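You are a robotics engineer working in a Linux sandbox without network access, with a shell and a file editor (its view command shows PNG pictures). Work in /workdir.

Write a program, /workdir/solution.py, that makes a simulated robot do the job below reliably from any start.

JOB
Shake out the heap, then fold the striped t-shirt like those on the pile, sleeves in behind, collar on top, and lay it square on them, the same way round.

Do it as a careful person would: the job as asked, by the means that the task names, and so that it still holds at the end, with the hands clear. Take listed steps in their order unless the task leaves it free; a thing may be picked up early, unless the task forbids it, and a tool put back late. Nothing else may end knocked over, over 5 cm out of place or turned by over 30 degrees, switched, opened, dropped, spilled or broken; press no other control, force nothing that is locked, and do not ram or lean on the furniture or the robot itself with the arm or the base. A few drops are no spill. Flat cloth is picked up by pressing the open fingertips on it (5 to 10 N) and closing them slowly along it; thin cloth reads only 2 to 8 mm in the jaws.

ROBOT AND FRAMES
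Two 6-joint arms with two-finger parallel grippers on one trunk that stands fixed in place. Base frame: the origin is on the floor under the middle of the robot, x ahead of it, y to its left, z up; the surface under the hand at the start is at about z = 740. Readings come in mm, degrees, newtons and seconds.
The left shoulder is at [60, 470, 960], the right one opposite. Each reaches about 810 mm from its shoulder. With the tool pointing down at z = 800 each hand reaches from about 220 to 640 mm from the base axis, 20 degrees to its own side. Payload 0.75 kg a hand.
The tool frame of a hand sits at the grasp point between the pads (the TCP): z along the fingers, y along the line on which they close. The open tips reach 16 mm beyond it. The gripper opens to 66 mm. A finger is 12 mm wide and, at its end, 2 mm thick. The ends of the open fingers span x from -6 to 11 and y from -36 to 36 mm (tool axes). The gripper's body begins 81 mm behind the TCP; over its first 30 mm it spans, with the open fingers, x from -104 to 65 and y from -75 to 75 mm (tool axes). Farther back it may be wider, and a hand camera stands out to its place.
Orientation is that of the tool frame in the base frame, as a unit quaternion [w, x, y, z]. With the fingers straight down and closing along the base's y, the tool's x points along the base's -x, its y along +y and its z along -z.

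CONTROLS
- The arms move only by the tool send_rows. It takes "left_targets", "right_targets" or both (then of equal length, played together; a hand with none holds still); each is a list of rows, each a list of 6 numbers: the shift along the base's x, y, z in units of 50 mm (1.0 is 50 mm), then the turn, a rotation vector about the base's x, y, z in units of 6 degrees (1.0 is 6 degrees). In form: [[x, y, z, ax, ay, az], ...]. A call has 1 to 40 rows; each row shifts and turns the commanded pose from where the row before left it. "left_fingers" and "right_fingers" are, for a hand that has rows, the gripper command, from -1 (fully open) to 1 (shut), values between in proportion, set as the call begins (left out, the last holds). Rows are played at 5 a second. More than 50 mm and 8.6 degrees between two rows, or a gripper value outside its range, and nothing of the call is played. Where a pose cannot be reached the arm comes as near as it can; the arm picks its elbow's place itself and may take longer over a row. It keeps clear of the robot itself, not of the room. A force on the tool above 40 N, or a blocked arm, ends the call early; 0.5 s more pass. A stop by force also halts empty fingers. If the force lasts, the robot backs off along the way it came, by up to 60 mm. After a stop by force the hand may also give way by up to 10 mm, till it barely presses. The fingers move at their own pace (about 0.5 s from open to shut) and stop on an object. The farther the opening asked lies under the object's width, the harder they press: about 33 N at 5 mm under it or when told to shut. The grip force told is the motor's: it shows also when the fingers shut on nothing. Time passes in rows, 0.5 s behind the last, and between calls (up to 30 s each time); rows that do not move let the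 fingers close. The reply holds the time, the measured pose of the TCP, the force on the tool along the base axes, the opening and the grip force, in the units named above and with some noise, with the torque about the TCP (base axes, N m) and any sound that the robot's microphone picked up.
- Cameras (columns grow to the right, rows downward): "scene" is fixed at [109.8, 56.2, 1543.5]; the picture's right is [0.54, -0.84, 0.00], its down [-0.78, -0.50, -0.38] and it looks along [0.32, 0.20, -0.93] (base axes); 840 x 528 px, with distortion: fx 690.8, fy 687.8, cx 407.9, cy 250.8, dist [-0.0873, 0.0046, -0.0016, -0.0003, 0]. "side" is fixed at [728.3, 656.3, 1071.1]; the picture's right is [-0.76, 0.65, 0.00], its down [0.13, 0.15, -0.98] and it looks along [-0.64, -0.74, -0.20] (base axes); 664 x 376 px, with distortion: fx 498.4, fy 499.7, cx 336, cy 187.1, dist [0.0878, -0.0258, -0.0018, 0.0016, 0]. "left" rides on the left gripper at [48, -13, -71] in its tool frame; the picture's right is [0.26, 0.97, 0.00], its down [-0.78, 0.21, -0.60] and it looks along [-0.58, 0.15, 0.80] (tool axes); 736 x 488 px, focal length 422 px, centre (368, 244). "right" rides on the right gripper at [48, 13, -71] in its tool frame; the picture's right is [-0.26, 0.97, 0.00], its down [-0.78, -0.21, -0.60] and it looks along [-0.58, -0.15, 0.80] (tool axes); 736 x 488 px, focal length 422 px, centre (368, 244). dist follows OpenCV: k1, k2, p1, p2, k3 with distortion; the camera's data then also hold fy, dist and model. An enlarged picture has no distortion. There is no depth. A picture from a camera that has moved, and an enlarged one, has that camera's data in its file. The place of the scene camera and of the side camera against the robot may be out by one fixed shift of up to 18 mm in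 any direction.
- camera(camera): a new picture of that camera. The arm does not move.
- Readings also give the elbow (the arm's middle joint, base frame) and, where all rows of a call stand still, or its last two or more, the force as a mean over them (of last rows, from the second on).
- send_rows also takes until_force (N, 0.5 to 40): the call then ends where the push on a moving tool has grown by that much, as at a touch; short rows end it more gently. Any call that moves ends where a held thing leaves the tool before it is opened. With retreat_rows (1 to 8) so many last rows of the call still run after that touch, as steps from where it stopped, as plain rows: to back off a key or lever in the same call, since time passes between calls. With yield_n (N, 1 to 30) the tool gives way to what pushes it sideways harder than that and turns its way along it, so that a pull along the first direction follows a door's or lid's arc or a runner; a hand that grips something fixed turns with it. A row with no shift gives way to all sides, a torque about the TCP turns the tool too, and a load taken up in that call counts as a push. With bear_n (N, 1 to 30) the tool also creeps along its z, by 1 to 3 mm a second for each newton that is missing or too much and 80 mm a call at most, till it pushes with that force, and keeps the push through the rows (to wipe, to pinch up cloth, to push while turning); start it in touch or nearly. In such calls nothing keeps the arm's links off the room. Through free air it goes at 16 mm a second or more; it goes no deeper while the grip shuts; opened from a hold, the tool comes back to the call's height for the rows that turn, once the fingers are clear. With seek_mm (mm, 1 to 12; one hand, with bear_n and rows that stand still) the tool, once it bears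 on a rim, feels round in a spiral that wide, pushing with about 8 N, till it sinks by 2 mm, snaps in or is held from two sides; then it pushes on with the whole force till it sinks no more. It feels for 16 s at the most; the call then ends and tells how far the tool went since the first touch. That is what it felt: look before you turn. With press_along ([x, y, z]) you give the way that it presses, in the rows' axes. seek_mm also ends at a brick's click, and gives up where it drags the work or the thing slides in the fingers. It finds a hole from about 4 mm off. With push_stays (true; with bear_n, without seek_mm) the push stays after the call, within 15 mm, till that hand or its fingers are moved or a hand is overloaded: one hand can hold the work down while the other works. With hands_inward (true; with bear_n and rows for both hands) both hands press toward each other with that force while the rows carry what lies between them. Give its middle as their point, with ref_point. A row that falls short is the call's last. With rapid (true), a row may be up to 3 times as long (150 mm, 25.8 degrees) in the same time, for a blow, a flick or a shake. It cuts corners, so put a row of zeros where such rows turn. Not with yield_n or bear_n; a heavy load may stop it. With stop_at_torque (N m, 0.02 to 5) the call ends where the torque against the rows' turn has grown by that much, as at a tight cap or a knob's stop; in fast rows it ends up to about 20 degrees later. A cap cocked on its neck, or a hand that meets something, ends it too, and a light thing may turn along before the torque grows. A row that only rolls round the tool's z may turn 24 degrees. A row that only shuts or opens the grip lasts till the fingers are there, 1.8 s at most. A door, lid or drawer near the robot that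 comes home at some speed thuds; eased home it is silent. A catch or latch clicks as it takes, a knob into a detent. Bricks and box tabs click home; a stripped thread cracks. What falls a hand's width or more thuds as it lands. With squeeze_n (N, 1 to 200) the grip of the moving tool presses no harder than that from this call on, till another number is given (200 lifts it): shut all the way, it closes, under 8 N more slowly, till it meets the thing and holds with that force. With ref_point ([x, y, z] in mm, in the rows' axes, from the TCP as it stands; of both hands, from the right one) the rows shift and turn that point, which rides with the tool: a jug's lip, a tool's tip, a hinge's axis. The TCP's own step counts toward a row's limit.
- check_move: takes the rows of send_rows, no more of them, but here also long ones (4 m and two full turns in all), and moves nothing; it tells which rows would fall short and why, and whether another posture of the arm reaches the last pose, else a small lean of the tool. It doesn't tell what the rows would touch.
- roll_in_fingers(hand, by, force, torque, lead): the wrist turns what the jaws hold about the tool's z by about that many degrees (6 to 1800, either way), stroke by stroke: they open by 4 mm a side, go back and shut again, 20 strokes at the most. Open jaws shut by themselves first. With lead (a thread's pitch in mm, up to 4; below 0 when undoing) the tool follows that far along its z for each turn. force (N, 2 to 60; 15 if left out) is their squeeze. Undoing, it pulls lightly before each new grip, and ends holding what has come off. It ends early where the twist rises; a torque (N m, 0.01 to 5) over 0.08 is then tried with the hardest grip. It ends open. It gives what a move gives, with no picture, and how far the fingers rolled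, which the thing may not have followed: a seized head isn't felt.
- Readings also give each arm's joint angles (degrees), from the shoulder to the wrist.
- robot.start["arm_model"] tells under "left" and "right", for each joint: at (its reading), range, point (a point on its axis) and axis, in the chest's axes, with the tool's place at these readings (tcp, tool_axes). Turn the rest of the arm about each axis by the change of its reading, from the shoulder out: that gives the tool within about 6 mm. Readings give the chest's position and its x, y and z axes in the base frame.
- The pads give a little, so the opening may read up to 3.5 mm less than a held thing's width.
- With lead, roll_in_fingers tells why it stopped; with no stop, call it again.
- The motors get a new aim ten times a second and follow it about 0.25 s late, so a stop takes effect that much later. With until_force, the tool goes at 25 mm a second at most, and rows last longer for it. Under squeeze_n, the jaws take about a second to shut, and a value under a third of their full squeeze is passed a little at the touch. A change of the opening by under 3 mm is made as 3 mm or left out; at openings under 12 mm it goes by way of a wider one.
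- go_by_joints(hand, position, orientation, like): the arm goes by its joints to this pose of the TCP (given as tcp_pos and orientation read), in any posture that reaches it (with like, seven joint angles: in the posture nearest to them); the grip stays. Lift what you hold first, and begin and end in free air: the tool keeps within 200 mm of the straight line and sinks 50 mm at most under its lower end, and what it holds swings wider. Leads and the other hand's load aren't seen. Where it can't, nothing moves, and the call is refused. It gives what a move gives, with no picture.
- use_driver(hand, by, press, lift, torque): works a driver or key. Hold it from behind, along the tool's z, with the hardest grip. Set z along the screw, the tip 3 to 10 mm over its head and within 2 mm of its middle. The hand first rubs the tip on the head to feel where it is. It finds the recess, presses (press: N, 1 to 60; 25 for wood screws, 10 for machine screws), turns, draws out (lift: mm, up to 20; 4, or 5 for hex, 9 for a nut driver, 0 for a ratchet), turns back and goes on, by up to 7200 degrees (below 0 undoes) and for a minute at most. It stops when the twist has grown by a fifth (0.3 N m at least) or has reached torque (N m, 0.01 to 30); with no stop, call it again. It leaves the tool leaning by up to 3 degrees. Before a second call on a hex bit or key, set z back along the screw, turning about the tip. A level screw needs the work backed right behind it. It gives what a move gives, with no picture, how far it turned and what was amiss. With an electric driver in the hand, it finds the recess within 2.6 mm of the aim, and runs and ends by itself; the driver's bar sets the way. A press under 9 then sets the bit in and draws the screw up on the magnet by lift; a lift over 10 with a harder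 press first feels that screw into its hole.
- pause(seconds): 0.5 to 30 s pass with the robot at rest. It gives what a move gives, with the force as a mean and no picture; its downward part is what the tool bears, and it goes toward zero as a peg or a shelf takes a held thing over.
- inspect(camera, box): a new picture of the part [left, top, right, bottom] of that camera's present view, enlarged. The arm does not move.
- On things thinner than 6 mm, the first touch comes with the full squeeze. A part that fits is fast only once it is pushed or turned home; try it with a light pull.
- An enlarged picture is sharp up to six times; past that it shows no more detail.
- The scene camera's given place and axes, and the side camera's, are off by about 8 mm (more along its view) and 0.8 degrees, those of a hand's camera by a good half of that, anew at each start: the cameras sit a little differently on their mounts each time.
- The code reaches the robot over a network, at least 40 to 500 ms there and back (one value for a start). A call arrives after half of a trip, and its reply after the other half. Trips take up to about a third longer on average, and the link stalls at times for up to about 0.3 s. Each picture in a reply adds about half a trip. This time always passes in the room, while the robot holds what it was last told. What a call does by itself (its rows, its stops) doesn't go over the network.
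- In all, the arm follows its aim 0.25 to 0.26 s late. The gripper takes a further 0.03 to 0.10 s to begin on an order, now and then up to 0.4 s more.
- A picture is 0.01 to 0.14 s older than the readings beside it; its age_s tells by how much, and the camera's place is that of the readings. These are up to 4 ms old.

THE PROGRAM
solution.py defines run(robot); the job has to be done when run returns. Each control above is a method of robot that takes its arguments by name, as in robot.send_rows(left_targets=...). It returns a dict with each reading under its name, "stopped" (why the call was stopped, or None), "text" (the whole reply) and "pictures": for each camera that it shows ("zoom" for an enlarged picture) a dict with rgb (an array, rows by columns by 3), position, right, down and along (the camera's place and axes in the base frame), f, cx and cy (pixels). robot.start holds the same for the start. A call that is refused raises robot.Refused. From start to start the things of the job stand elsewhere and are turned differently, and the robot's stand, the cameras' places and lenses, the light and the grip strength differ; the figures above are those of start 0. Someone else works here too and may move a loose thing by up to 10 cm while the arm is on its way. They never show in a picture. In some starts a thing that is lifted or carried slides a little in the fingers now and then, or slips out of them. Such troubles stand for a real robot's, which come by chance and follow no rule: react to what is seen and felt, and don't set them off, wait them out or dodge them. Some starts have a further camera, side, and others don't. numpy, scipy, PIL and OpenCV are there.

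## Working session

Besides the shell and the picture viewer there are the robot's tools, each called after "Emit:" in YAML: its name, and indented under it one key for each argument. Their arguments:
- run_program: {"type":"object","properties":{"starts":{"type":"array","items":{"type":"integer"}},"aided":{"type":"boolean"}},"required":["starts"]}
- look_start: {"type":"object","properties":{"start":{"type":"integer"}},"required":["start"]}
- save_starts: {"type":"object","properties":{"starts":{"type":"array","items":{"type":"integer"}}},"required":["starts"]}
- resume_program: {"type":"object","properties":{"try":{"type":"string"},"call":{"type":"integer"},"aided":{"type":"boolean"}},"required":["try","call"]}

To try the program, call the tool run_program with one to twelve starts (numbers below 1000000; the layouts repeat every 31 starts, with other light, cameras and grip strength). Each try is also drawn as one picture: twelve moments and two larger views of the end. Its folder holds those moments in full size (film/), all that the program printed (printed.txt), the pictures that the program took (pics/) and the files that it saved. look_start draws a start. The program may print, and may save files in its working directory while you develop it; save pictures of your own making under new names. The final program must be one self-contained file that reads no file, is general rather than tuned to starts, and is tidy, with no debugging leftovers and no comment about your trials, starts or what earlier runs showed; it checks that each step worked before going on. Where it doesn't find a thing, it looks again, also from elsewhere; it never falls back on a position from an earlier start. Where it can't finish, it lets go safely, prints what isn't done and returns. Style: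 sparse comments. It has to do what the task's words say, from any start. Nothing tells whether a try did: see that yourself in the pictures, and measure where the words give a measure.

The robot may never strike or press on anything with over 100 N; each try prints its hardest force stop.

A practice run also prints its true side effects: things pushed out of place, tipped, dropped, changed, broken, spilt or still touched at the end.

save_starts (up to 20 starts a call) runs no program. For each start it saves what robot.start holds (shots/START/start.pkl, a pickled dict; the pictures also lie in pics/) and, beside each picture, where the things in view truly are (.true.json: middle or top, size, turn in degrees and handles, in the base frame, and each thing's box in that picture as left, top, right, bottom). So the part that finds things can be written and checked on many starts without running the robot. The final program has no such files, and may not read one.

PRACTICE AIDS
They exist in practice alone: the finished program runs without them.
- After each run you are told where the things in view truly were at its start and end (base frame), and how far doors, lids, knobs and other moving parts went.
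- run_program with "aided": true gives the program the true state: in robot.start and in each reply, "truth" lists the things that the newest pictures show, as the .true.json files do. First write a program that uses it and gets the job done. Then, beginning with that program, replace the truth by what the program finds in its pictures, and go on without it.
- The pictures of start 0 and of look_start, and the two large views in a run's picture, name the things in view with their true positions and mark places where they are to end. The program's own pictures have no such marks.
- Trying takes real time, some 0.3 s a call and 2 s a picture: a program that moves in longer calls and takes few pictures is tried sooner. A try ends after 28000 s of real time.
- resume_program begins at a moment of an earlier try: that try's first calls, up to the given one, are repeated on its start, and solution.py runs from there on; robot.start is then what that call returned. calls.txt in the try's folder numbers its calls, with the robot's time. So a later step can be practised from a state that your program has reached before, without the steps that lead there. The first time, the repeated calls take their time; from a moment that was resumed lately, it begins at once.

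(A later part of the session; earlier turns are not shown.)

View /workdir/view/m.jpg

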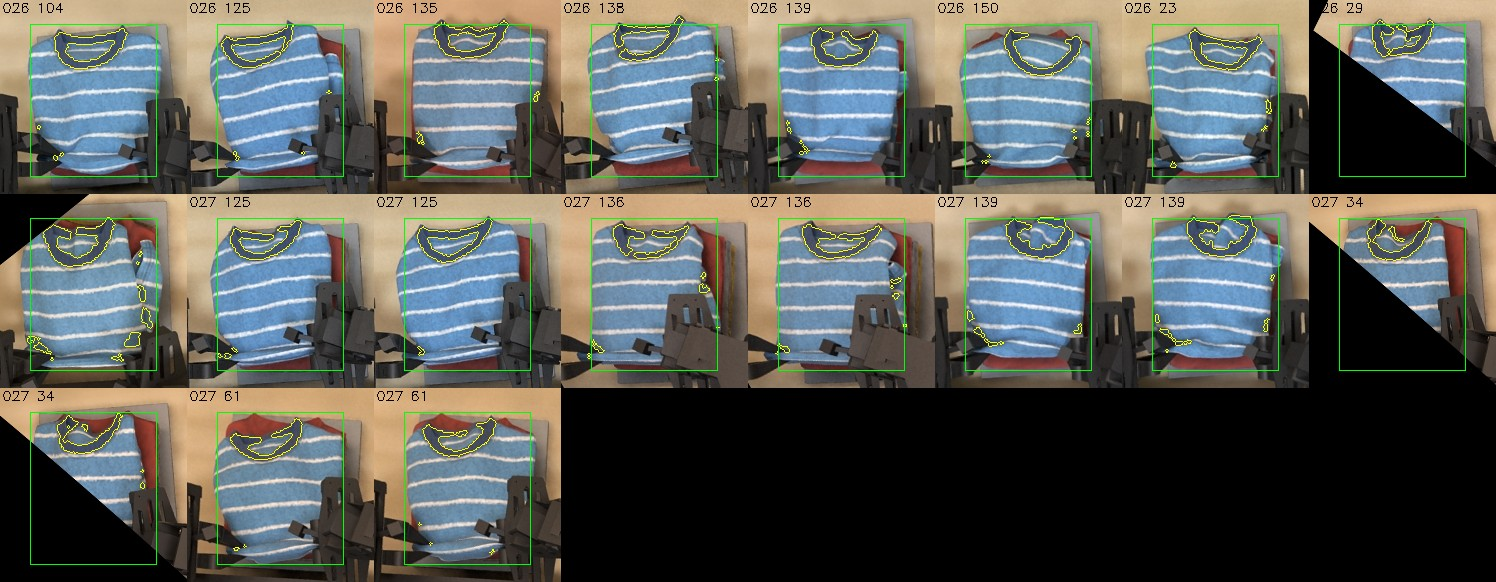

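```bash
cd /workdir; ls; ls dev; wc -l dev/core.py dev/vision.py dev/task.py; cat dev/mk.sh
```

```text
dev
log.txt
pics
runs
shots
solution.py
start0
view
base.py
cal.py
cal2.py
core.py
cov.py
e10.py
e11.py
e12.py
e13.py
e14.py
e2.py
e3.py
e4.py
e5.py
e6.py
e7.py
e8.py
e9.py
fake.py
fake2.py
heap.py
lay.py
lie.py
mk.sh
mont.py
plate.py
prim.py
prim2.py
sheet.py
show.py
show2.py
slv.py
spy.py
st.py
tab.py
task.py
task_017.py
task_023.py
task_024.py
task_026.py
tiperr.py
v3.py
v4.py
v5.py
v6.py
v7.py
vis0.py
vis1.py
vis2.py
vision.py
  214 dev/core.py
  112 dev/vision.py
  471 dev/task.py
  797 total
#!/bin/sh
# mk.sh: debug build; mk.sh final: stripped build
cd /workdir
cat dev/core.py dev/vision.py dev/task.py > solution.py
[ "$1" = final ] && sed -i '/  #D$/d' solution.py
python3 -m py_compile solution.py && rm -rf __pycache__
```

```bash
cd /workdir; cat dev/core.py dev/vision.py
```

```text
"""Shake out the striped t-shirt, fold it and lay it on the pile.

Lengths are mm and angles degrees, in the base frame. A pose is that of the fingertips.
"""
import time  #D
from contextlib import suppress

import cv2
import numpy as np
from scipy.optimize import minimize
from scipy.spatial.transform import Rotation

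TABLE = 740.0
HANDS = ("left", "right")
SIDE = {"left": 1.0, "right": -1.0}
UP = np.array([0.0, 0.0, 1.0])
TIP = 16.0
JAW = 66.0
PILE = (229.0, 189.0)
PILE_TOP = 811.0
GRIPPER_BODY = np.array([[x, y * k, z] for x, y in ((65, 15), (20, 75), (-20, 75), (-104, 10))
                         for k in (-1, 1) for z in (-97, -127)], float)
np.set_printoptions(suppress=True, precision=0, linewidth=200)  #D
LOG = open("log.txt", "w")  #D
def log(*a): print(*a, file=LOG, flush=True)  #D
def truth(reply, name): return next((t for t in reply.get("truth") or [] if name in t["name"]), None)  #D


class Trouble(Exception):
    """A step did not work."""


def unit(v):
    return np.asarray(v, float) / (np.linalg.norm(v) + 1e-12)


def heading(v):
    return float(np.degrees(np.arctan2(v[1], v[0])))


def way(angle):
    return np.array([np.cos(np.radians(angle)), np.sin(np.radians(angle)), 0.0])


def wrap(angle, span=360.0):
    return (angle + span / 2) % span - span / 2


def turned(rotvec):
    return cv2.Rodrigues(np.asarray(rotvec, float))[0]


def turn_between(start, end):
    return Rotation.from_matrix(end @ start.T).as_rotvec()


class Frame:
    """A place and a heading on a level surface; call it with (ahead, left, up)."""

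    def __init__(self, origin, angle, z=TABLE):
        self.origin = np.array([origin[0], origin[1], z], float)
        self.angle = float(angle)
        self.ahead, self.left = way(angle), way(angle + 90)

    def __call__(self, ahead=0.0, left=0.0, up=0.0):
        return self.origin + self.ahead * ahead + self.left * left + UP * up

    def local(self, points):
        return (np.asarray(points)[..., :2] - self.origin[:2]) @ np.array([self.ahead[:2], self.left[:2]]).T

    def __repr__(self): return f"({self.origin[0]:.0f},{self.origin[1]:.0f} @{self.angle:.1f})"  #D


def leaned(rot, lean, toward):
    return turned(way(toward - 90) * np.radians(lean)) @ rot


def tool(yaw=0.0, lean=0.0, toward=None):
    """The tool pointing down, turned by yaw, its tip leaning toward a heading (by default the yaw)."""
    return leaned(turned(UP * np.radians(yaw)) @ np.diag([-1.0, 1.0, -1.0]), lean, yaw if toward is None else toward)


def shoulder(hand):
    return np.array([60.0, 470.0 * SIDE[hand], 960.0])


def margin(hand, tip, rot):
    """About how far a pose lies inside the arm's reach."""
    upper_arm, forearm, wrist_to_tip = 305.9, 300.0, 215.7
    wrist = tip - rot[:, 2] * wrist_to_tip - shoulder(hand)
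    out, dist = np.hypot(wrist[0], wrist[1]), np.linalg.norm(wrist)
    if dist > 604:
        return 604 - dist
    cosine = (upper_arm ** 2 + dist ** 2 - forearm ** 2) / (2 * upper_arm * dist)
    tilt = np.arctan2(out, wrist[2]) - np.arccos(np.clip(cosine, -1, 1))
    elbow = upper_arm * (np.sin(tilt) * unit([wrist[0], wrist[1], 0]) + np.cos(tilt) * UP)
    bend = np.degrees(np.arccos(np.clip(unit(wrist - elbow) @ rot[:, 2], -1, 1)))
    return min(604 - dist, (81.3 - np.degrees(tilt)) * 2, (126 - bend) * 3, out - 70)


def within_reach(hand, tip, rot, need=12.0):
    """The orientation, tipped away from the shoulder as far as reaching the point needs."""
    away = unit(tip - shoulder(hand))
    axis = unit(np.cross(rot[:, 2], away))
    most = np.arccos(np.clip(rot[:, 2] @ away, -1, 1))
    tries = (turned(axis * angle) @ rot for angle in np.arange(0, most, 0.015))
    return next((r for r in tries if margin(hand, tip, r) >= need), turned(axis * most) @ rot)


def base_gap(tip, rot):
    """How far the gripper's body stays from the robot's own base plate."""
    body = tip + GRIPPER_BODY @ rot.T
    return np.maximum(body[:, 0] - 184, body[:, 2] - 847).min()


def level_grip(hand, tip, yaw, lean=0.0, slack=30):
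    """The (yaw, lean) nearest to the wanted ones that reaches the point with both fingertips level."""
    pressed, need = tip - UP * 7, np.interp(tip[0], [280, 450], [12, 22])

    def cost(option):
        rot = tool(*option)
        lack = max(0.0, need - margin(hand, tip, rot)) + max(0.0, -base_gap(pressed, rot))
        return abs(option[0] - yaw) * 1.2 + abs(option[1] - lean) + 30 * lack

    return min(((yaw + off, tilt) for off in range(-slack, slack + 1, 5) for tilt in range(-32, 33, 2)), key=cost)


class Arms:
    def __init__(self, robot):
        self.robot = robot
        self.last = robot.start
        self.aim = {h: self.pose(h) for h in HANDS}
        self.t0 = time.time()  #D

    def pose(self, hand):
        w, x, y, z = self.last[hand + "_orientation"]
        rot = Rotation.from_quat([x, y, z, w]).as_matrix()
        return np.array(self.last[hand + "_tcp_pos"], float) + rot[:, 2] * TIP, rot

    def width(self, hand):
        return self.last[hand + "_gripper_width"]

    def _between(self, start, end, step, turn):
        """Reachable poses on the straight way between two sets of poses."""
        spin = {h: turn_between(start[h][1], end[h][1]) for h in end}
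        count = max(max(np.linalg.norm(end[h][0] - start[h][0]) / step, np.degrees(np.linalg.norm(spin[h])) / turn)
                    for h in end)
        count = max(1, int(np.ceil(count - 1e-6)))
        for k in range(1, count + 1):
            yield {h: (start[h][0] + (end[h][0] - start[h][0]) * k / count, turned(spin[h] * k / count) @ start[h][1])
                   for h in end}

    def path(self, points, step=44.0, opening=None, **extra):
        """Go through the points, each a dict of hand: (tip, orientation); a point may carry its own step."""
        hands = [h for h in HANDS if any(h in p for p in points)]
        turn = 24.0 if extra.get("rapid") else 8.0
        rows = {h: [] for h in hands}
        wanted = {h: self.aim[h] for h in hands}
        for point in points:
            goal = {h: point.get(h, wanted[h]) for h in hands}
            pace = point.get("step", step)
            for poses in self._between(wanted, goal, pace, turn):
                poses = {h: (tip, within_reach(h, tip, rot)) for h, (tip, rot) in poses.items()}
                for row in list(self._between(dict(self.aim), poses, pace, turn)):
                    for h, (tip, rot) in row.items():
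                        shift = tip - rot[:, 2] * TIP - self.aim[h][0] + self.aim[h][1][:, 2] * TIP
                        rows[h].append([*shift / 50, *np.degrees(turn_between(self.aim[h][1], rot)) / 6])
                        self.aim[h] = (tip, rot)
            wanted = goal
        if opening is not None:
            extra.update({h + "_fingers": 1 - 2 * opening / JAW for h in hands})
        for first in range(0, len(rows[hands[0]]), 40):
            self._send({h: rows[h][first:first + 40] for h in hands}, **extra)

    def move(self, poses, **how):
        self.path([poses], **how)

    def _send(self, rows, **extra):
        self._call(rows, self.robot.send_rows, **{h + "_targets": r for h, r in rows.items()}, **extra)

    def _call(self, hands, control, **arguments):
        try:
            self.last = control(**arguments)
            fault = self.last["stopped"] or ("out of reach" in self.last["text"] and "out of reach")
        except self.robot.Refused as refusal:
            fault = refusal
        if fault:
            self.say("!!")  #D
            self.aim.update({h: self.pose(h) for h in hands})
            raise Trouble(f"a move was cut short ({fault})")

    def settle(self, hand, tip, rot):
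        """Go to a pose by the joints, which also clears what a stopped move left between aim and command."""
        x, y, z, w = Rotation.from_matrix(rot).as_quat()
        self._call([hand], self.robot.go_by_joints, hand=hand, position=list(tip - rot[:, 2] * TIP),
                   orientation=[w, x, y, z], like=[0, -10, 0, 100, 0, 85, 0])
        self.aim[hand] = (tip, rot)

    def fingers(self, hands, opening):
        self._send({h: [[0] * 6] for h in hands}, **{h + "_fingers": 1 - 2 * opening / JAW for h in hands})

    def wait(self, hands, rows):
        self._send({h: [[0] * 6] * rows for h in hands})

    def shifted(self, hands, by):
        return {h: (self.aim[h][0] + by, self.aim[h][1]) for h in hands}

    def say(self, tag=""):  #D
        r = self.last  #D
        log(f"{tag} t={r['t']} real={time.time()-self.t0:.0f}", *[f"{h[0]}:{self.pose(h)[0]} e{self.pose(h)[0]-self.aim[h][0]} F{np.array(r[h+'_ft_force'])} w{r[h+'_gripper_width']}" for h in HANDS])  #D
        extra = [l[:170] for l in r['text'].split('\n') if not l.startswith(('t:', 'left_', 'right_', 'chest', 'left joints', 'right joints', 'stops so'))]  #D
        if extra: log('   ', extra)  #D
        s = truth(r, 'striped')  #D
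        if s: log('    hem', *np.array(s['own_corners'][:2]), 'slv', *np.array(s['own_corners'][2:]), 'neck', np.array(s['neck']), s['lies_open'], s['top_z'])  #D


GRID = 2.0
SPOTS = np.dstack(np.meshgrid(np.arange(176, 780, GRID), np.arange(-620, 840, GRID), indexing="ij"))


def project(picture, points):
    """The pixels of points, and whether the picture shows them."""
    offset = points - picture["position"]
    depth = offset @ picture["along"]
    x, y = (offset @ picture[axis] / np.maximum(depth, 1.0) for axis in ("right", "down"))
    k1, k2, p1, p2, k3 = picture.get("dist", np.zeros(5))
    r2 = x * x + y * y
    radial = 1 + r2 * (k1 + r2 * (k2 + r2 * k3))
    u = (x * radial + 2 * p1 * x * y + p2 * (r2 + 2 * x * x)) * picture["f"] + picture["cx"]
    v = (y * radial + 2 * p2 * x * y + p1 * (r2 + 2 * y * y)) * picture.get("fy", picture["f"]) + picture["cy"]
    rows, columns = picture["rgb"].shape[:2]
    return u, v, (depth > 1) & (r2 < 1.5) & (u > 1) & (u < columns - 2) & (v > 1) & (v < rows - 2)


def tints(rgb):
    """Log green-to-red, blue-to-red and brightness, relative to the table's wood."""
    level = np.log(cv2.GaussianBlur(rgb.astype(np.float32), (0, 0), 0.8) + 4)
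    tint = np.dstack([level[..., 1] - level[..., 0], level[..., 2] - level[..., 0], level.mean(axis=2)])
    some = tint[::4, ::4].reshape(-1, 3)
    warm = some[(some[:, 0] > -0.5) & (some[:, 0] < 0) & (some[:, 1] < some[:, 0] - 0.07) & (some[:, 2] > 4.2)]
    if len(warm) < 200:
        raise Trouble("the table does not show in the picture")
    return tint - np.median(warm[warm[:, 2] >= np.median(warm[:, 2])], axis=0)


def morph(mask, operation, size):
    disc = cv2.getStructuringElement(cv2.MORPH_ELLIPSE, (int(size / GRID) | 1,) * 2)
    return cv2.morphologyEx(mask.astype(np.uint8), operation, disc) > 0


def blobs(mask, least):
    """The connected parts of a mask with at least this area, largest first."""
    _, labels, stats, _ = cv2.connectedComponentsWithStats(mask.astype(np.uint8))
    order = 1 + np.argsort(-stats[1:, cv2.CC_STAT_AREA])
    return [labels == k for k in order if stats[k, cv2.CC_STAT_AREA] * GRID ** 2 >= least]


def extreme(points, direction, band=5.0):
    """The middle of the points that lie farthest along a direction."""
    reach = points @ unit(direction[:2])
    return on_table(points[reach > reach.max() - band].mean(axis=0))


def on_table(point):
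    return np.array([point[0], point[1], TABLE], float)


class View:
    """A picture laid onto a level plane, with a mask for each kind of thing."""

    def __init__(self, picture, z, shift=(0.0, 0.0)):
        u, v, self.inside = project(picture, np.dstack([SPOTS - shift, np.full(SPOTS.shape[:2], z)]))
        tint = cv2.remap(tints(picture["rgb"]), u.astype(np.float32), v.astype(np.float32), cv2.INTER_LINEAR)
        green, blue, self.light = np.moveaxis(tint, 2, 0)
        cloth = self.inside & (green > 0.15) & ((blue > 0.55) & (self.light > -1.0) | (blue > 0.78) & (self.light > -2.2))
        self.shirt = morph(morph(morph(cloth, cv2.MORPH_OPEN, 4), cv2.MORPH_CLOSE, 20), cv2.MORPH_OPEN, 6)
        self.red = self.inside & (green < -0.33) & (self.light > -1.8)
        self.green = self.inside & (green > 0.25) & (blue < green * 0.9) & (self.light > -1.8)
        self.known = self.inside & (self.shirt | self.red | self.green | (self.light > -1.0))
        self.tint = tint  #D

    def largest(self, mask, name, least=6000):
        found = blobs(mask, least)
        if not found:
            raise Trouble(f"the {name} is not in sight")
        return found[0]

    def shows(self, point, radius=6):
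        """Whether the surroundings of a point can be seen."""
        near = np.linalg.norm(SPOTS - point[:2], axis=2) < radius
        return near.any() and self.known[near].all()


def far_ends(points):
    """The two points that lie farthest apart, by the hand on whose side they are."""
    hull = cv2.convexHull(points.astype(np.float32))[:, 0]
    gaps = np.linalg.norm(hull[:, None] - hull, axis=2)
    right, left = sorted(hull[list(np.unravel_index(gaps.argmax(), gaps.shape))], key=lambda p: p[1])
    return {"left": on_table(left), "right": on_table(right)}


def edges(points, frame, stations):
    """The (left, right) edges of an outline at distances along a frame; NaN where it has none."""
    ahead, left = frame.local(points).T
    cuts = [left[abs(ahead - station) < 4] for station in stations]
    return np.array([(cut.max() + 1, cut.min() - 1) if len(cut) else (np.nan, np.nan) for cut in cuts])


def fit_top(view, mask, angle=None):
    """The frame of the pile's rectangular top, of which a part may be hidden; its angle may be known."""
    rim = view.known & morph(mask, cv2.MORPH_GRADIENT, 14)
    points, sign = SPOTS[rim], np.where(mask[rim], 1.0, -1.0)
    half = np.array(PILE) / 2 - (3, 1)

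    def misfit(pose):
        return -sign @ np.tanh((half - abs(Frame(pose, pose[2]).local(points))).min(axis=1) / 3)

    guesses = []
    for turn in range(-44, 45, 4) if angle is None else [angle]:
        axes = Frame((0, 0), turn)
        low, high = np.percentile(axes.local(points[sign > 0]), [1, 99], axis=0)
        guesses += [(*axes(ahead, left)[:2], turn) for ahead in (low[0] + half[0], high[0] - half[0])
                    for left in (low[1] + half[1], high[1] - half[1])]
    simplex = min(guesses, key=misfit) + np.vstack([np.zeros(3), np.diag([5.0, 5.0, 3.0 * (angle is None)])])
    pose = minimize(misfit, simplex[0], method="Nelder-Mead", options={"initial_simplex": simplex, "xatol": 0.2}).x
    return Frame(pose, pose[2], PILE_TOP)
```

```bash
cd /workdir; sed -n 1,420p dev/task.py
```

```text
PARK = {h: (np.array([330.0, 560.0 * SIDE[h], 1080.0]), tool()) for h in HANDS}
BOARD_SIDE = 113.5
RUN_PER_DEGREE = 3.3
SHIRT_LENGTH = 423.0
HOLDS = 1.3


def pair(frame, ahead, apart, up, yaw, lean, toward):
    """Mirrored poses of both hands about a frame's middle line; yaw and toward count inward."""
    return {h: (frame(ahead, apart * SIDE[h], up), tool(frame.angle - yaw * SIDE[h], lean, frame.angle - toward * SIDE[h]))
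            for h in HANDS}


def reaches(hand, point, grip):
    return margin(hand, point, tool(*grip)) >= 10 and base_gap(point - UP * 7, tool(*grip)) > -3


def free_band(view):
    """The right and left limits of the free table between the shorts and the pile."""
    shorts = [SPOTS[part][:, 1].max() for part in blobs(view.green, 600)]
    pile = [SPOTS[part][:, 1].min() for part in blobs(view.red & (SPOTS[..., 1] > 0), 600)]
    return max([y for y in shorts if y < 0], default=-400.0), min(pile, default=400.0)


class Job:
    def __init__(self, robot):
        self.robot, self.arms = robot, Arms(robot)
        self.shift = np.zeros(2)
        self.shirt = self.pile = self.pile_home = self.home_post = None
        self.shaken = self.stacked = False

    def attempt(self, step, *arguments, tries=3):
        for remaining in reversed(range(tries)):
            try:
                return step(*arguments)
            except Trouble as trouble:
                print(f"{step.__name__}: {trouble}")
                log('TROUBLE', step.__name__, trouble)  #D
                self.let_go()
                if not remaining:
                    raise

    def let_go(self):
        """Lay down whatever is held and park the hands."""
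        arms = self.arms
        holding = [h for h in HANDS if HOLDS / 2 < arms.width(h) < 15 and arms.aim[h][0][2] > TABLE + 120]
        if holding:
            with suppress(Trouble):
                middle = np.mean([arms.aim[h][0] for h in holding], axis=0)
                arms.path([arms.shifted(holding, np.array(spot) - middle)
                           for spot in ((520, 0, max(middle[2], 1080)), (290, 0, TABLE + 35))])
        with suppress(Trouble):
            arms.fingers(HANDS, 45)
        for h in HANDS:
            with suppress(Trouble):
                arms.move(arms.shifted([h], UP * max(0.0, 980 - arms.aim[h][0][2])))
        for h in HANDS:
            with suppress(Trouble):
                arms.move({h: PARK[h]})
            with suppress(Trouble):
                arms.settle(h, *PARK[h])

    def picture(self, camera):
        reply = self.robot.camera(camera=camera)
        self.arms.last = dict(self.arms.last, truth=reply.get("truth"))  #D
        return reply["pictures"][camera]

    def spy(self, *cameras): [self.picture(c) for c in cameras]  #D
    def look(self, z=TABLE + 6):
        self.arms.move(PARK)
        return View(self.picture("scene"), z, self.shift)

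    def find_shirt(self, z=TABLE + 6):
        """A view of the shirt, from a hand if the scene camera has none, and the points that it covers."""
        view = self.look(z)
        for hand in HANDS:
            if not blobs(view.shirt, 12000):
                self.arms.move({**PARK, hand: (np.array([290.0, 130 * SIDE[hand], 1080.0]), tool())}, opening=JAW)
                view = View(self.picture(hand), z)
        return view, SPOTS[view.largest(view.shirt, "shirt")]

    def look_closely(self, spots):
        """Follow the cloth to its outermost points with the hands' cameras; spots maps hand to (point, outward, yaw)."""
        found, unsure = {h: spots[h][0] for h in spots}, list(spots)
        for hover in (100, 20, 20, 20):
            poses = {}
            for h in unsure:
                rot = within_reach(h, found[h] + UP * 50, tool(spots[h][2]), need=35)
                poses[h] = (np.maximum(found[h] - rot @ (-22, 0, 50), (222, -np.inf, 0)), rot)
            self.arms.path([{h: (tip + UP * hover, rot) for h, (tip, rot) in poses.items()}, poses], opening=JAW)
            for h in poses:
                view, guess = View(self.picture(h), TABLE + 4), found[h]
                near = view.shirt & (np.linalg.norm(SPOTS - guess[:2], axis=2) < 75)
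                found[h] = extreme(SPOTS[view.largest(near, "shirt", 300)], spots[h][1])
                log('  peek', h, guess, found[h] - guess)  #D
                if np.linalg.norm(found[h] - guess) < 35:
                    unsure.remove(h)
            if not unsure:
                return found
        raise Trouble("the shirt is not where it was seen")

    def pinch(self, grips, middle=None, opening=40.0, hover=130.0, wanted=HOLDS):
        """Pinch up the cloth; grips maps hand to (point, (yaw, lean)).

        A catch thinner than wanted is tried again, deeper and nearer to the cloth's middle.
        """
        def at(up):
            inward = {h: 0 if middle is None else unit(middle - grips[h][0]) * 9 * misses for h in thin}
            return {h: (grips[h][0] + inward[h] + UP * up, tool(*grips[h][1])) for h in thin}

        thin = list(grips)
        log('  grips', grips)  #D
        for misses, depth in enumerate((7, 11, 13)):
            wide = min(JAW, opening + 6 * misses)
            if misses:
                self.arms.fingers(thin, wide)
            self.arms.path([at(28 if misses else hover), at(12), dict(at(-depth), step=10)], opening=wide)
            self.arms.say('press'); wanted > 4 and self.spy(*HANDS)  #D
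            self.arms.fingers(thin, 0)
            self.arms.say('shut'); wanted > 4 and self.spy('scene', *HANDS)  #D
            thin = [h for h in thin if self.arms.width(h) < (HOLDS if misses else wanted)]
            if not thin:
                return
        raise Trouble("the fingers did not catch the cloth")

    def check_hold(self):
        if min(self.arms.width(h) for h in HANDS) < HOLDS / 2:
            raise Trouble("the cloth slipped from the fingers")

    def release(self, hands, opening):
        self.arms.fingers(hands, opening)
        self.arms.move(self.arms.shifted(hands, UP * 110))

    def shake(self, top, depth, times):
        top = {h: (tip, within_reach(h, tip, rot)) for h, (tip, rot) in top.items()}
        low = {h: (tip - UP * depth, rot) for h, (tip, rot) in top.items()}
        self.arms.path([low, low, top, top] * times, step=148, rapid=True)
        self.check_hold()

    def see_pile(self, post=None):
        """The pile's top as the scene camera sees it, or the left hand's from a post; None if too little shows."""
        z = PILE_TOP + (18 if self.stacked else -5)
        if post is None:
            view = self.look(z)
        else:
            rot = tool(-105, -37, -90)
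            self.arms.move({"left": (post - rot @ (48, -13, -87), rot)}, opening=JAW)
            view = View(self.picture("left"), z)
        tops = blobs(view.shirt if self.stacked else view.red, 0.35 * PILE[0] * PILE[1])
        top = fit_top(view, tops[0], self.pile.angle if self.stacked and self.pile else None) if tops else None
        t = truth(self.arms.last, 'red t') or truth(self.arms.last, 'board'); log('  pile', post, top, t and (t['centre'], t['yaw'] + 90))  #D
        return top

    def find_pile(self):
        """Look for the pile, with the hand too if need be, and note where it stood at first."""
        top, post = self.see_pile(), None
        if not top:
            sightings = (self.see_pile(np.array([380.0, y, 1150.0])) for y in (520, 340, 680))
            rough = next(filter(None, sightings), None)
            post = rough and rough(0, 0, 280)
            top = rough and self.see_pile(post)
        if not top:
            raise Trouble("the pile is not in sight")
        if not self.pile_home:
            self.pile_home, self.home_post = top, post
        self.pile = top
        return top

    def push_board(self, travel, turn, drift):
        """One push of two fingertips on the board's side, which moves it left, round and ahead by so much."""
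        arms, start, side = self.arms, self.pile, -np.sign(travel)
        turn, drift = np.clip((turn * 2.9, drift * 3), -abs(travel), abs(travel)) / (2.9, 3)

        def board(part):
            middle = Frame(start.origin, start.angle + turn * part / 2)
            return Frame(middle(drift * part, travel * part), start.angle + turn * part, PILE_TOP)

        def at(part, gap=0.0, up=6.0):
            frame = board(part)
            tip = on_table(frame(offset, side * (BOARD_SIDE + gap))) + UP * up
            return {"left": (tip, tool(frame.angle - 90 * side, 8))}

        offset = np.clip((115.0 ** 2 * np.radians(turn) + side * BOARD_SIDE * drift) / travel, -80, 80)
        offset += max(0.0, 270 - min(at(part, gap)["left"][0][0] for part in (0, 1) for gap in (0, 45)))
        log('  push', start, 'travel %.0f turn %.0f drift %.0f offset %.0f' % (travel, turn, drift, offset), '->', board(1))  #D
        arms.move({"left": (at(0, 45, 200)["left"][0], tool())}, opening=JAW)
        arms.path([at(0, 45, 140), at(0, 45, 26), dict(at(0, 45), step=10)])
        self.pile = None
        course = [at(0, 45)] * 7 + [dict(at(0, 21), step=8)] + [at(part) for part in np.linspace(0, 1, 5)] + [at(1, -5)]
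        arms.path(course, step=18, bear_n=1, press_along=[0, 0, -1])
        arms.say('pushed')  #D
        above = at(1, 40, 230)["left"][0]
        arms.path([at(1, 20, 22), at(1, 40, 150), {"left": (above, tool())}])
        arms.settle("left", above, tool())
        if self.stacked:
            self.pile = board(1)

    def way_to(self, goal):
        """How far left, round and ahead the pile has to go."""
        pile = self.pile or self.find_pile()
        turn = wrap(goal.angle - pile.angle)
        drift, travel = Frame(pile.origin, pile.angle + turn / 2).local(goal.origin)
        return travel, turn, drift

    def move_pile(self, goal, slack):
        """Slide the pile on its board to within slack (mm, degrees) of a frame."""
        for _ in range(7):
            travel, turn, drift = self.way_to(goal)
            if abs(travel) < slack[0] and abs(drift) < slack[0] + 5 and abs(turn) < slack[1]:
                return
            needed, detour = RUN_PER_DEGREE * abs(turn), 3 * abs(drift) - abs(travel)
            if detour > 3 * slack[0]:
                turn, travel = turn / 2, max(travel, 0) + detour / 2
            elif abs(turn) > 8 and abs(travel) > needed + 40:
                via = Frame(goal.origin, goal.angle - turn / 2)(0, -np.sign(travel) * needed)
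                turn, (drift, travel) = 0.0, self.pile.local(via)
            elif abs(travel) < needed * 0.6 and abs(turn) >= slack[1]:
                turn, travel = turn / 2, needed / 2
            self.push_board(travel, turn, drift)
        raise Trouble("the pile's board does not go where it is pushed")

    def make_room(self):
        """Push the pile clear of the shirt, to a place from which it can be pushed straight in again."""
        for _ in range(3):
            x, y = self.find_pile().origin[:2]
            if y > 350 and x - 360 < 0.3 * (y - 215):
                return
            travel = max(385 - y, (x - 345 - 0.3 * (y - 215)) / 0.6)
            self.push_board(*self.way_to(Frame((max(x - 0.3 * travel, min(x, 345)), y + travel), 0)))
        raise Trouble("the pile's board does not go where it is pushed")

    def sleeve_ends(self):
        """The two ends of a heap, or the far corners of a shirt that was laid down before, and its middle."""
        view, points = self.find_shirt(TABLE + 10)
        ends = {h: extreme(points, np.array([0.7, SIDE[h]])) for h in HANDS} if self.shaken else far_ends(points)
        self.arms.say('heap'); log('  ends', ends, free_band(view), len(points) * 4)  #D
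        return ends, on_table(points.mean(axis=0)), free_band(view)

    def shake_out(self):
        """Lift the heap by its sleeves, shake it and lay it down with the hem near."""
        ends, middle, (right, left) = self.sleeve_ends()

        def grip(hand):
            inward = unit(middle - ends[hand])
            point = ends[hand] + inward * 26
            return point, level_grip(hand, point, heading(inward), 20, 60)

        if not reaches("right", *grip("right")):
            inward = unit(middle - ends["right"])
            point = ends["right"] + inward * 30
            self.pinch({"left": (point, level_grip("left", point, heading(inward) - 180, 0, 40))}, middle)
            pull = unit(on_table((430, -20)) - point) * 85
            self.arms.path([self.arms.shifted(["left"], UP * 30), self.arms.shifted(["left"], UP * 22 + pull)], step=25)
            self.release(["left"], 50)
            ends["right"], middle = ends["right"] + pull, middle + pull / 4
        seen = self.look_closely({h: (ends[h], ends[h] - middle, grip(h)[1][0]) for h in HANDS})
        ends, middle = seen, middle + np.mean([seen[h] - ends[h] for h in HANDS], axis=0)
        self.pinch({h: grip(h) for h in HANDS}, middle, hover=55)
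        lane = Frame((0, np.clip(0, right + 200, left - 290)), 0, 0)

        def hang(x, z, lean=25):
            return pair(lane, x, 205, z, 90, lean, 60)

        self.shaken = True
        self.arms.path([self.arms.shifted(HANDS, UP * 100), hang(430, 1190)])
        self.shake(hang(430, 1190), 140, 2)
        self.arms.path([hang(272, 1070), hang(272, 1010), hang(535, 772, 10)])
        self.arms.say('laid')  #D
        self.check_hold()
        self.release(HANDS, 50)

    def hem_corners(self):
        """Find the hem's corners closely, and from them how far off the scene camera places things."""
        view, points = self.find_shirt()
        outward = {h: np.array([-1.0, SIDE[h], 0.0]) for h in HANDS}
        guesses = {h: extreme(points, outward[h]) for h in HANDS}
        self.arms.say('first'); log('  corners', guesses, len(points) * GRID ** 2, free_band(view))  #D
        corners = self.look_closely({h: (guesses[h], outward[h], 0.0) for h in HANDS})
        if not 255 < np.linalg.norm(corners["left"] - corners["right"]) < 345:
            raise Trouble("the hem does not lie open")
        errors = [corners[h] - guesses[h] for h in HANDS
                  if view.shows(guesses[h], 16) and np.linalg.norm(corners[h] - guesses[h]) < 35]
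        if errors:
            error = np.mean(errors, axis=0)
            self.shift += error[:2]
            if self.pile_home and self.home_post is None:
                self.pile_home.origin += error
        log('  shift', self.shift)  #D
        return corners, free_band(view)[0]

    def spread(self):
        """Lift the shirt by its hem, so that the collar falls free, and lay it out flat with the collar away."""
        corners, right = self.hem_corners()
        hem = Frame((corners["left"] + corners["right"]) / 2, heading(corners["left"] - corners["right"]) - 90)
        spots = {h: corners[h] + hem.ahead * max(12, 240 - corners[h][0]) - hem.left * SIDE[h] * 21 for h in HANDS}
        self.pinch({h: (spots[h], level_grip(h, spots[h], hem.angle)) for h in HANDS}, hem(130), hover=55, wanted=2.1)
        lane = Frame((0, np.clip(right + 165, 0, 15)), 0, 0)

        def hang(x, z, lean=30):
            return pair(lane, x, 132, z, 15, lean, 30)

        self.arms.path([self.arms.shifted(HANDS, np.array([30.0, 0.0, 70.0])), hang(330, 900, 15), hang(450, 1260)])
        self.shake(hang(450, 1260), 100, 1)
        self.arms.move(hang(645, 1230))
        self.arms.wait(HANDS, 2)
        self.arms.path([hang(645, 1160), hang(280, 800, 10), hang(234, 762, 0)])
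        self.arms.say('laid')  #D
        self.check_hold()
        self.release(HANDS, 35)
        self.shirt, length, width, _ = self.outline(318)
        self.arms.say('second')  #D
        if length < SHIRT_LENGTH - 25 or width < 295:
            raise Trouble("the shirt does not lie flat")

    def outline(self, width):
        """The shirt's frame, at the collar's end of its middle line, its length, its body's width and its points.

        What the camera does not see of it is made up from the size that it should have.
        """
        view = self.look()
        points = SPOTS[view.largest(view.shirt, "shirt")]
        hem, end = np.percentile(points[:, 0], [1.5, 99.9]) + (-6, 2)
        stations = np.arange(hem + 30, end - 25, 8)
        sides = edges(points, Frame((0, 0), 0), stations)
        seen = np.array([[view.shows(np.array([x, y])) for y in both + (12, -12)] for x, both in zip(stations, sides)])
        body = stations < hem + 230
        usable = seen.all(axis=1) | seen.any(axis=1) & body
        if usable.sum() < 12:
            raise Trouble("the shirt's sides are not in sight")
        middles = np.nanmean(np.where(seen, sides - (width / 2, -width / 2), np.nan)[usable], axis=1)
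        line, last = np.polyfit(stations[usable], middles, 1), stations[usable].max()
        if not all(view.shows(np.array([end + 12, np.polyval(line, last) + y])) for y in (-45, 45)):
            end = max(end, hem + SHIRT_LENGTH)
        frame = Frame((end, np.polyval(line, (last + end) / 2)), np.degrees(np.arctan(line[0])))
        widths = sides[seen.all(axis=1) & body] @ (1, -1)
        log('  outline', frame, 'hem', hem, 'last', last, *edges(points, frame, [-390, -300, -205, -120, -50]).T)  #D
        return frame, end - hem, np.median(widths) if len(widths) else width, points

    def fold_side(self, hand):
        """Lift one side along the line of its fold and lower it so that the edge and sleeve slide in beneath."""
        shirt, side, other = self.shirt, SIDE[hand], HANDS[hand == "left"]
        spots = {hand: shirt(min(-41, 602 - shirt.origin[0]), 80 * side),
                 other: shirt(max(-381, 264 - shirt.origin[0]), 76 * side)}
        grips = {h: level_grip(h, spots[h], shirt.angle) for h in HANDS}
        self.pinch({h: (spots[h], grips[h]) for h in HANDS}, shirt(-210, 80 * side), opening=34)
        lifted = {h: tool(*grips[h]) for h in HANDS}
        lowered = {h: leaned(tool(grips[h][0], min(grips[h][1], 0)), 22, shirt.angle - 90 * side) for h in HANDS}
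        course = ((60, 70, lifted), (145, 140, lifted), (125, 105, lowered), (55, 42, lowered), (8, 18, lowered))
        self.arms.path([{h: (np.minimum(spots[h] - shirt.left * side * inward + UP * up, (610 - up / 5, np.inf, np.inf)), rots[h]) for h in HANDS}
                        for inward, up, rots in course], step=30)
        self.arms.say('under')  #D
        self.check_hold()
        self.release(HANDS, 22)
        view = self.look()
        wide = shirt.local(SPOTS[view.largest(view.shirt, "shirt")])[:, 1] * side
        self.arms.say('half'); log('  wide', wide.max())  #D
        if wide.max() > 120:
            raise Trouble(f"the {hand} side is not folded in")

    def strip(self):
        shirt, length, width, points = self.outline(176)
        if length < SHIRT_LENGTH - 35 or not 150 < width < 205 or abs(shirt.angle) > 11:
            raise Trouble("the shirt is not folded to a straight strip")
        return shirt, points

    def fetch_pile(self):
        """Bring the pile beside the folded strip, where both hands reach it; the last push is a short, exact one."""
        points = self.strip()[1]
        self.arms.say('strip')  #D
        goal = Frame((340, points[points[:, 0] < 490, 1].max() + 126), 1)
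        for _ in range(5):
            self.find_pile()
            travel, turn, drift = self.way_to(goal)
            if travel > -28:
                return
            if abs(turn) > 8 and travel < -RUN_PER_DEGREE * abs(turn) - 100:
                travel, drift = -RUN_PER_DEGREE * abs(turn), 0.0
            elif travel < -150:
                travel += 65
            self.push_board(travel, turn, drift)
        raise Trouble("the pile's board does not go where it is pushed")

    def hang_over(self, frame, ahead, up, apart=48, yaw=-110, lean=45):
        """Both hands close together and leaning apart, turned no farther to the right than the wrists allow."""
        spin = turned(UP * np.radians(max(0.0, -2 - frame.angle)))
        return {h: (tip, spin @ rot) for h, (tip, rot) in pair(frame, ahead, apart, up, yaw, lean, 80).items()}

    def lay_on_pile(self):
        """Lower the hanging shirt at the pile's far end and draw its fold to the near end, keeping the hands level."""
        arms = self.arms
        arms.path([self.hang_over(self.pile, 115, up) for up in (280, 234)], step=35)
        arms.say('over')  #D
        self.check_hold()
        for leg in ([(115, 208)], [(7, 88)], [(-53, 45, 54, -95, 36), (-91, 22, 57, -85, 30)]):
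            lag = {h: UP * (arms.pose(h)[0] - arms.aim[h][0])[2] for h in HANDS}
            arms.path([{h: (tip - lag[h], rot) for h, (tip, rot) in self.hang_over(self.pile, *spot).items()}
                       for spot in leg], step=35)
            arms.say({115: 'touch', 7: 'mid', -53: 'placed'}[leg[0][0]]); self.spy('scene', *HANDS)  #D

    def stack(self):
        """Lift the strip by its middle, so that it folds in half, and lay it on the pile, hem half first."""
        shirt = self.strip()[0]
        middle = Frame(shirt(-226), shirt.angle)
        grips = {"left": (middle(0, 54), (middle.angle + 90, -5)), "right": (middle(0, -54), (middle.angle - 90, -28))}
        self.arms.path([{h: (p + UP * up, tool(*g)) for h, (p, g) in grips.items()} for up in (130, 45)], opening=62); self.arms.say('hover'); self.spy(*HANDS)  #D
        self.pinch(grips, opening=62, hover=45, wanted=5.0)
        self.arms.path([self.hang_over(middle, 30, 70, 54, -90, 20), self.hang_over(middle, 50, 335)], step=35)
        self.arms.say('up')  #D
        self.check_hold()
        self.lay_on_pile()
        self.arms.path([self.hang_over(self.pile, *spot) for spot in ((-53, 55, 54, -95, 36), (20, 130), (100, 260))], step=35); self.lay_on_pile()  #D
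        self.stacked = True
        self.release(HANDS, 26)

    def bundle(self, tag):
        view = self.look(PILE_TOP + 18)
        mask = view.largest(view.shirt, "folded shirt")
        points, top = SPOTS[mask], fit_top(view, mask)
```

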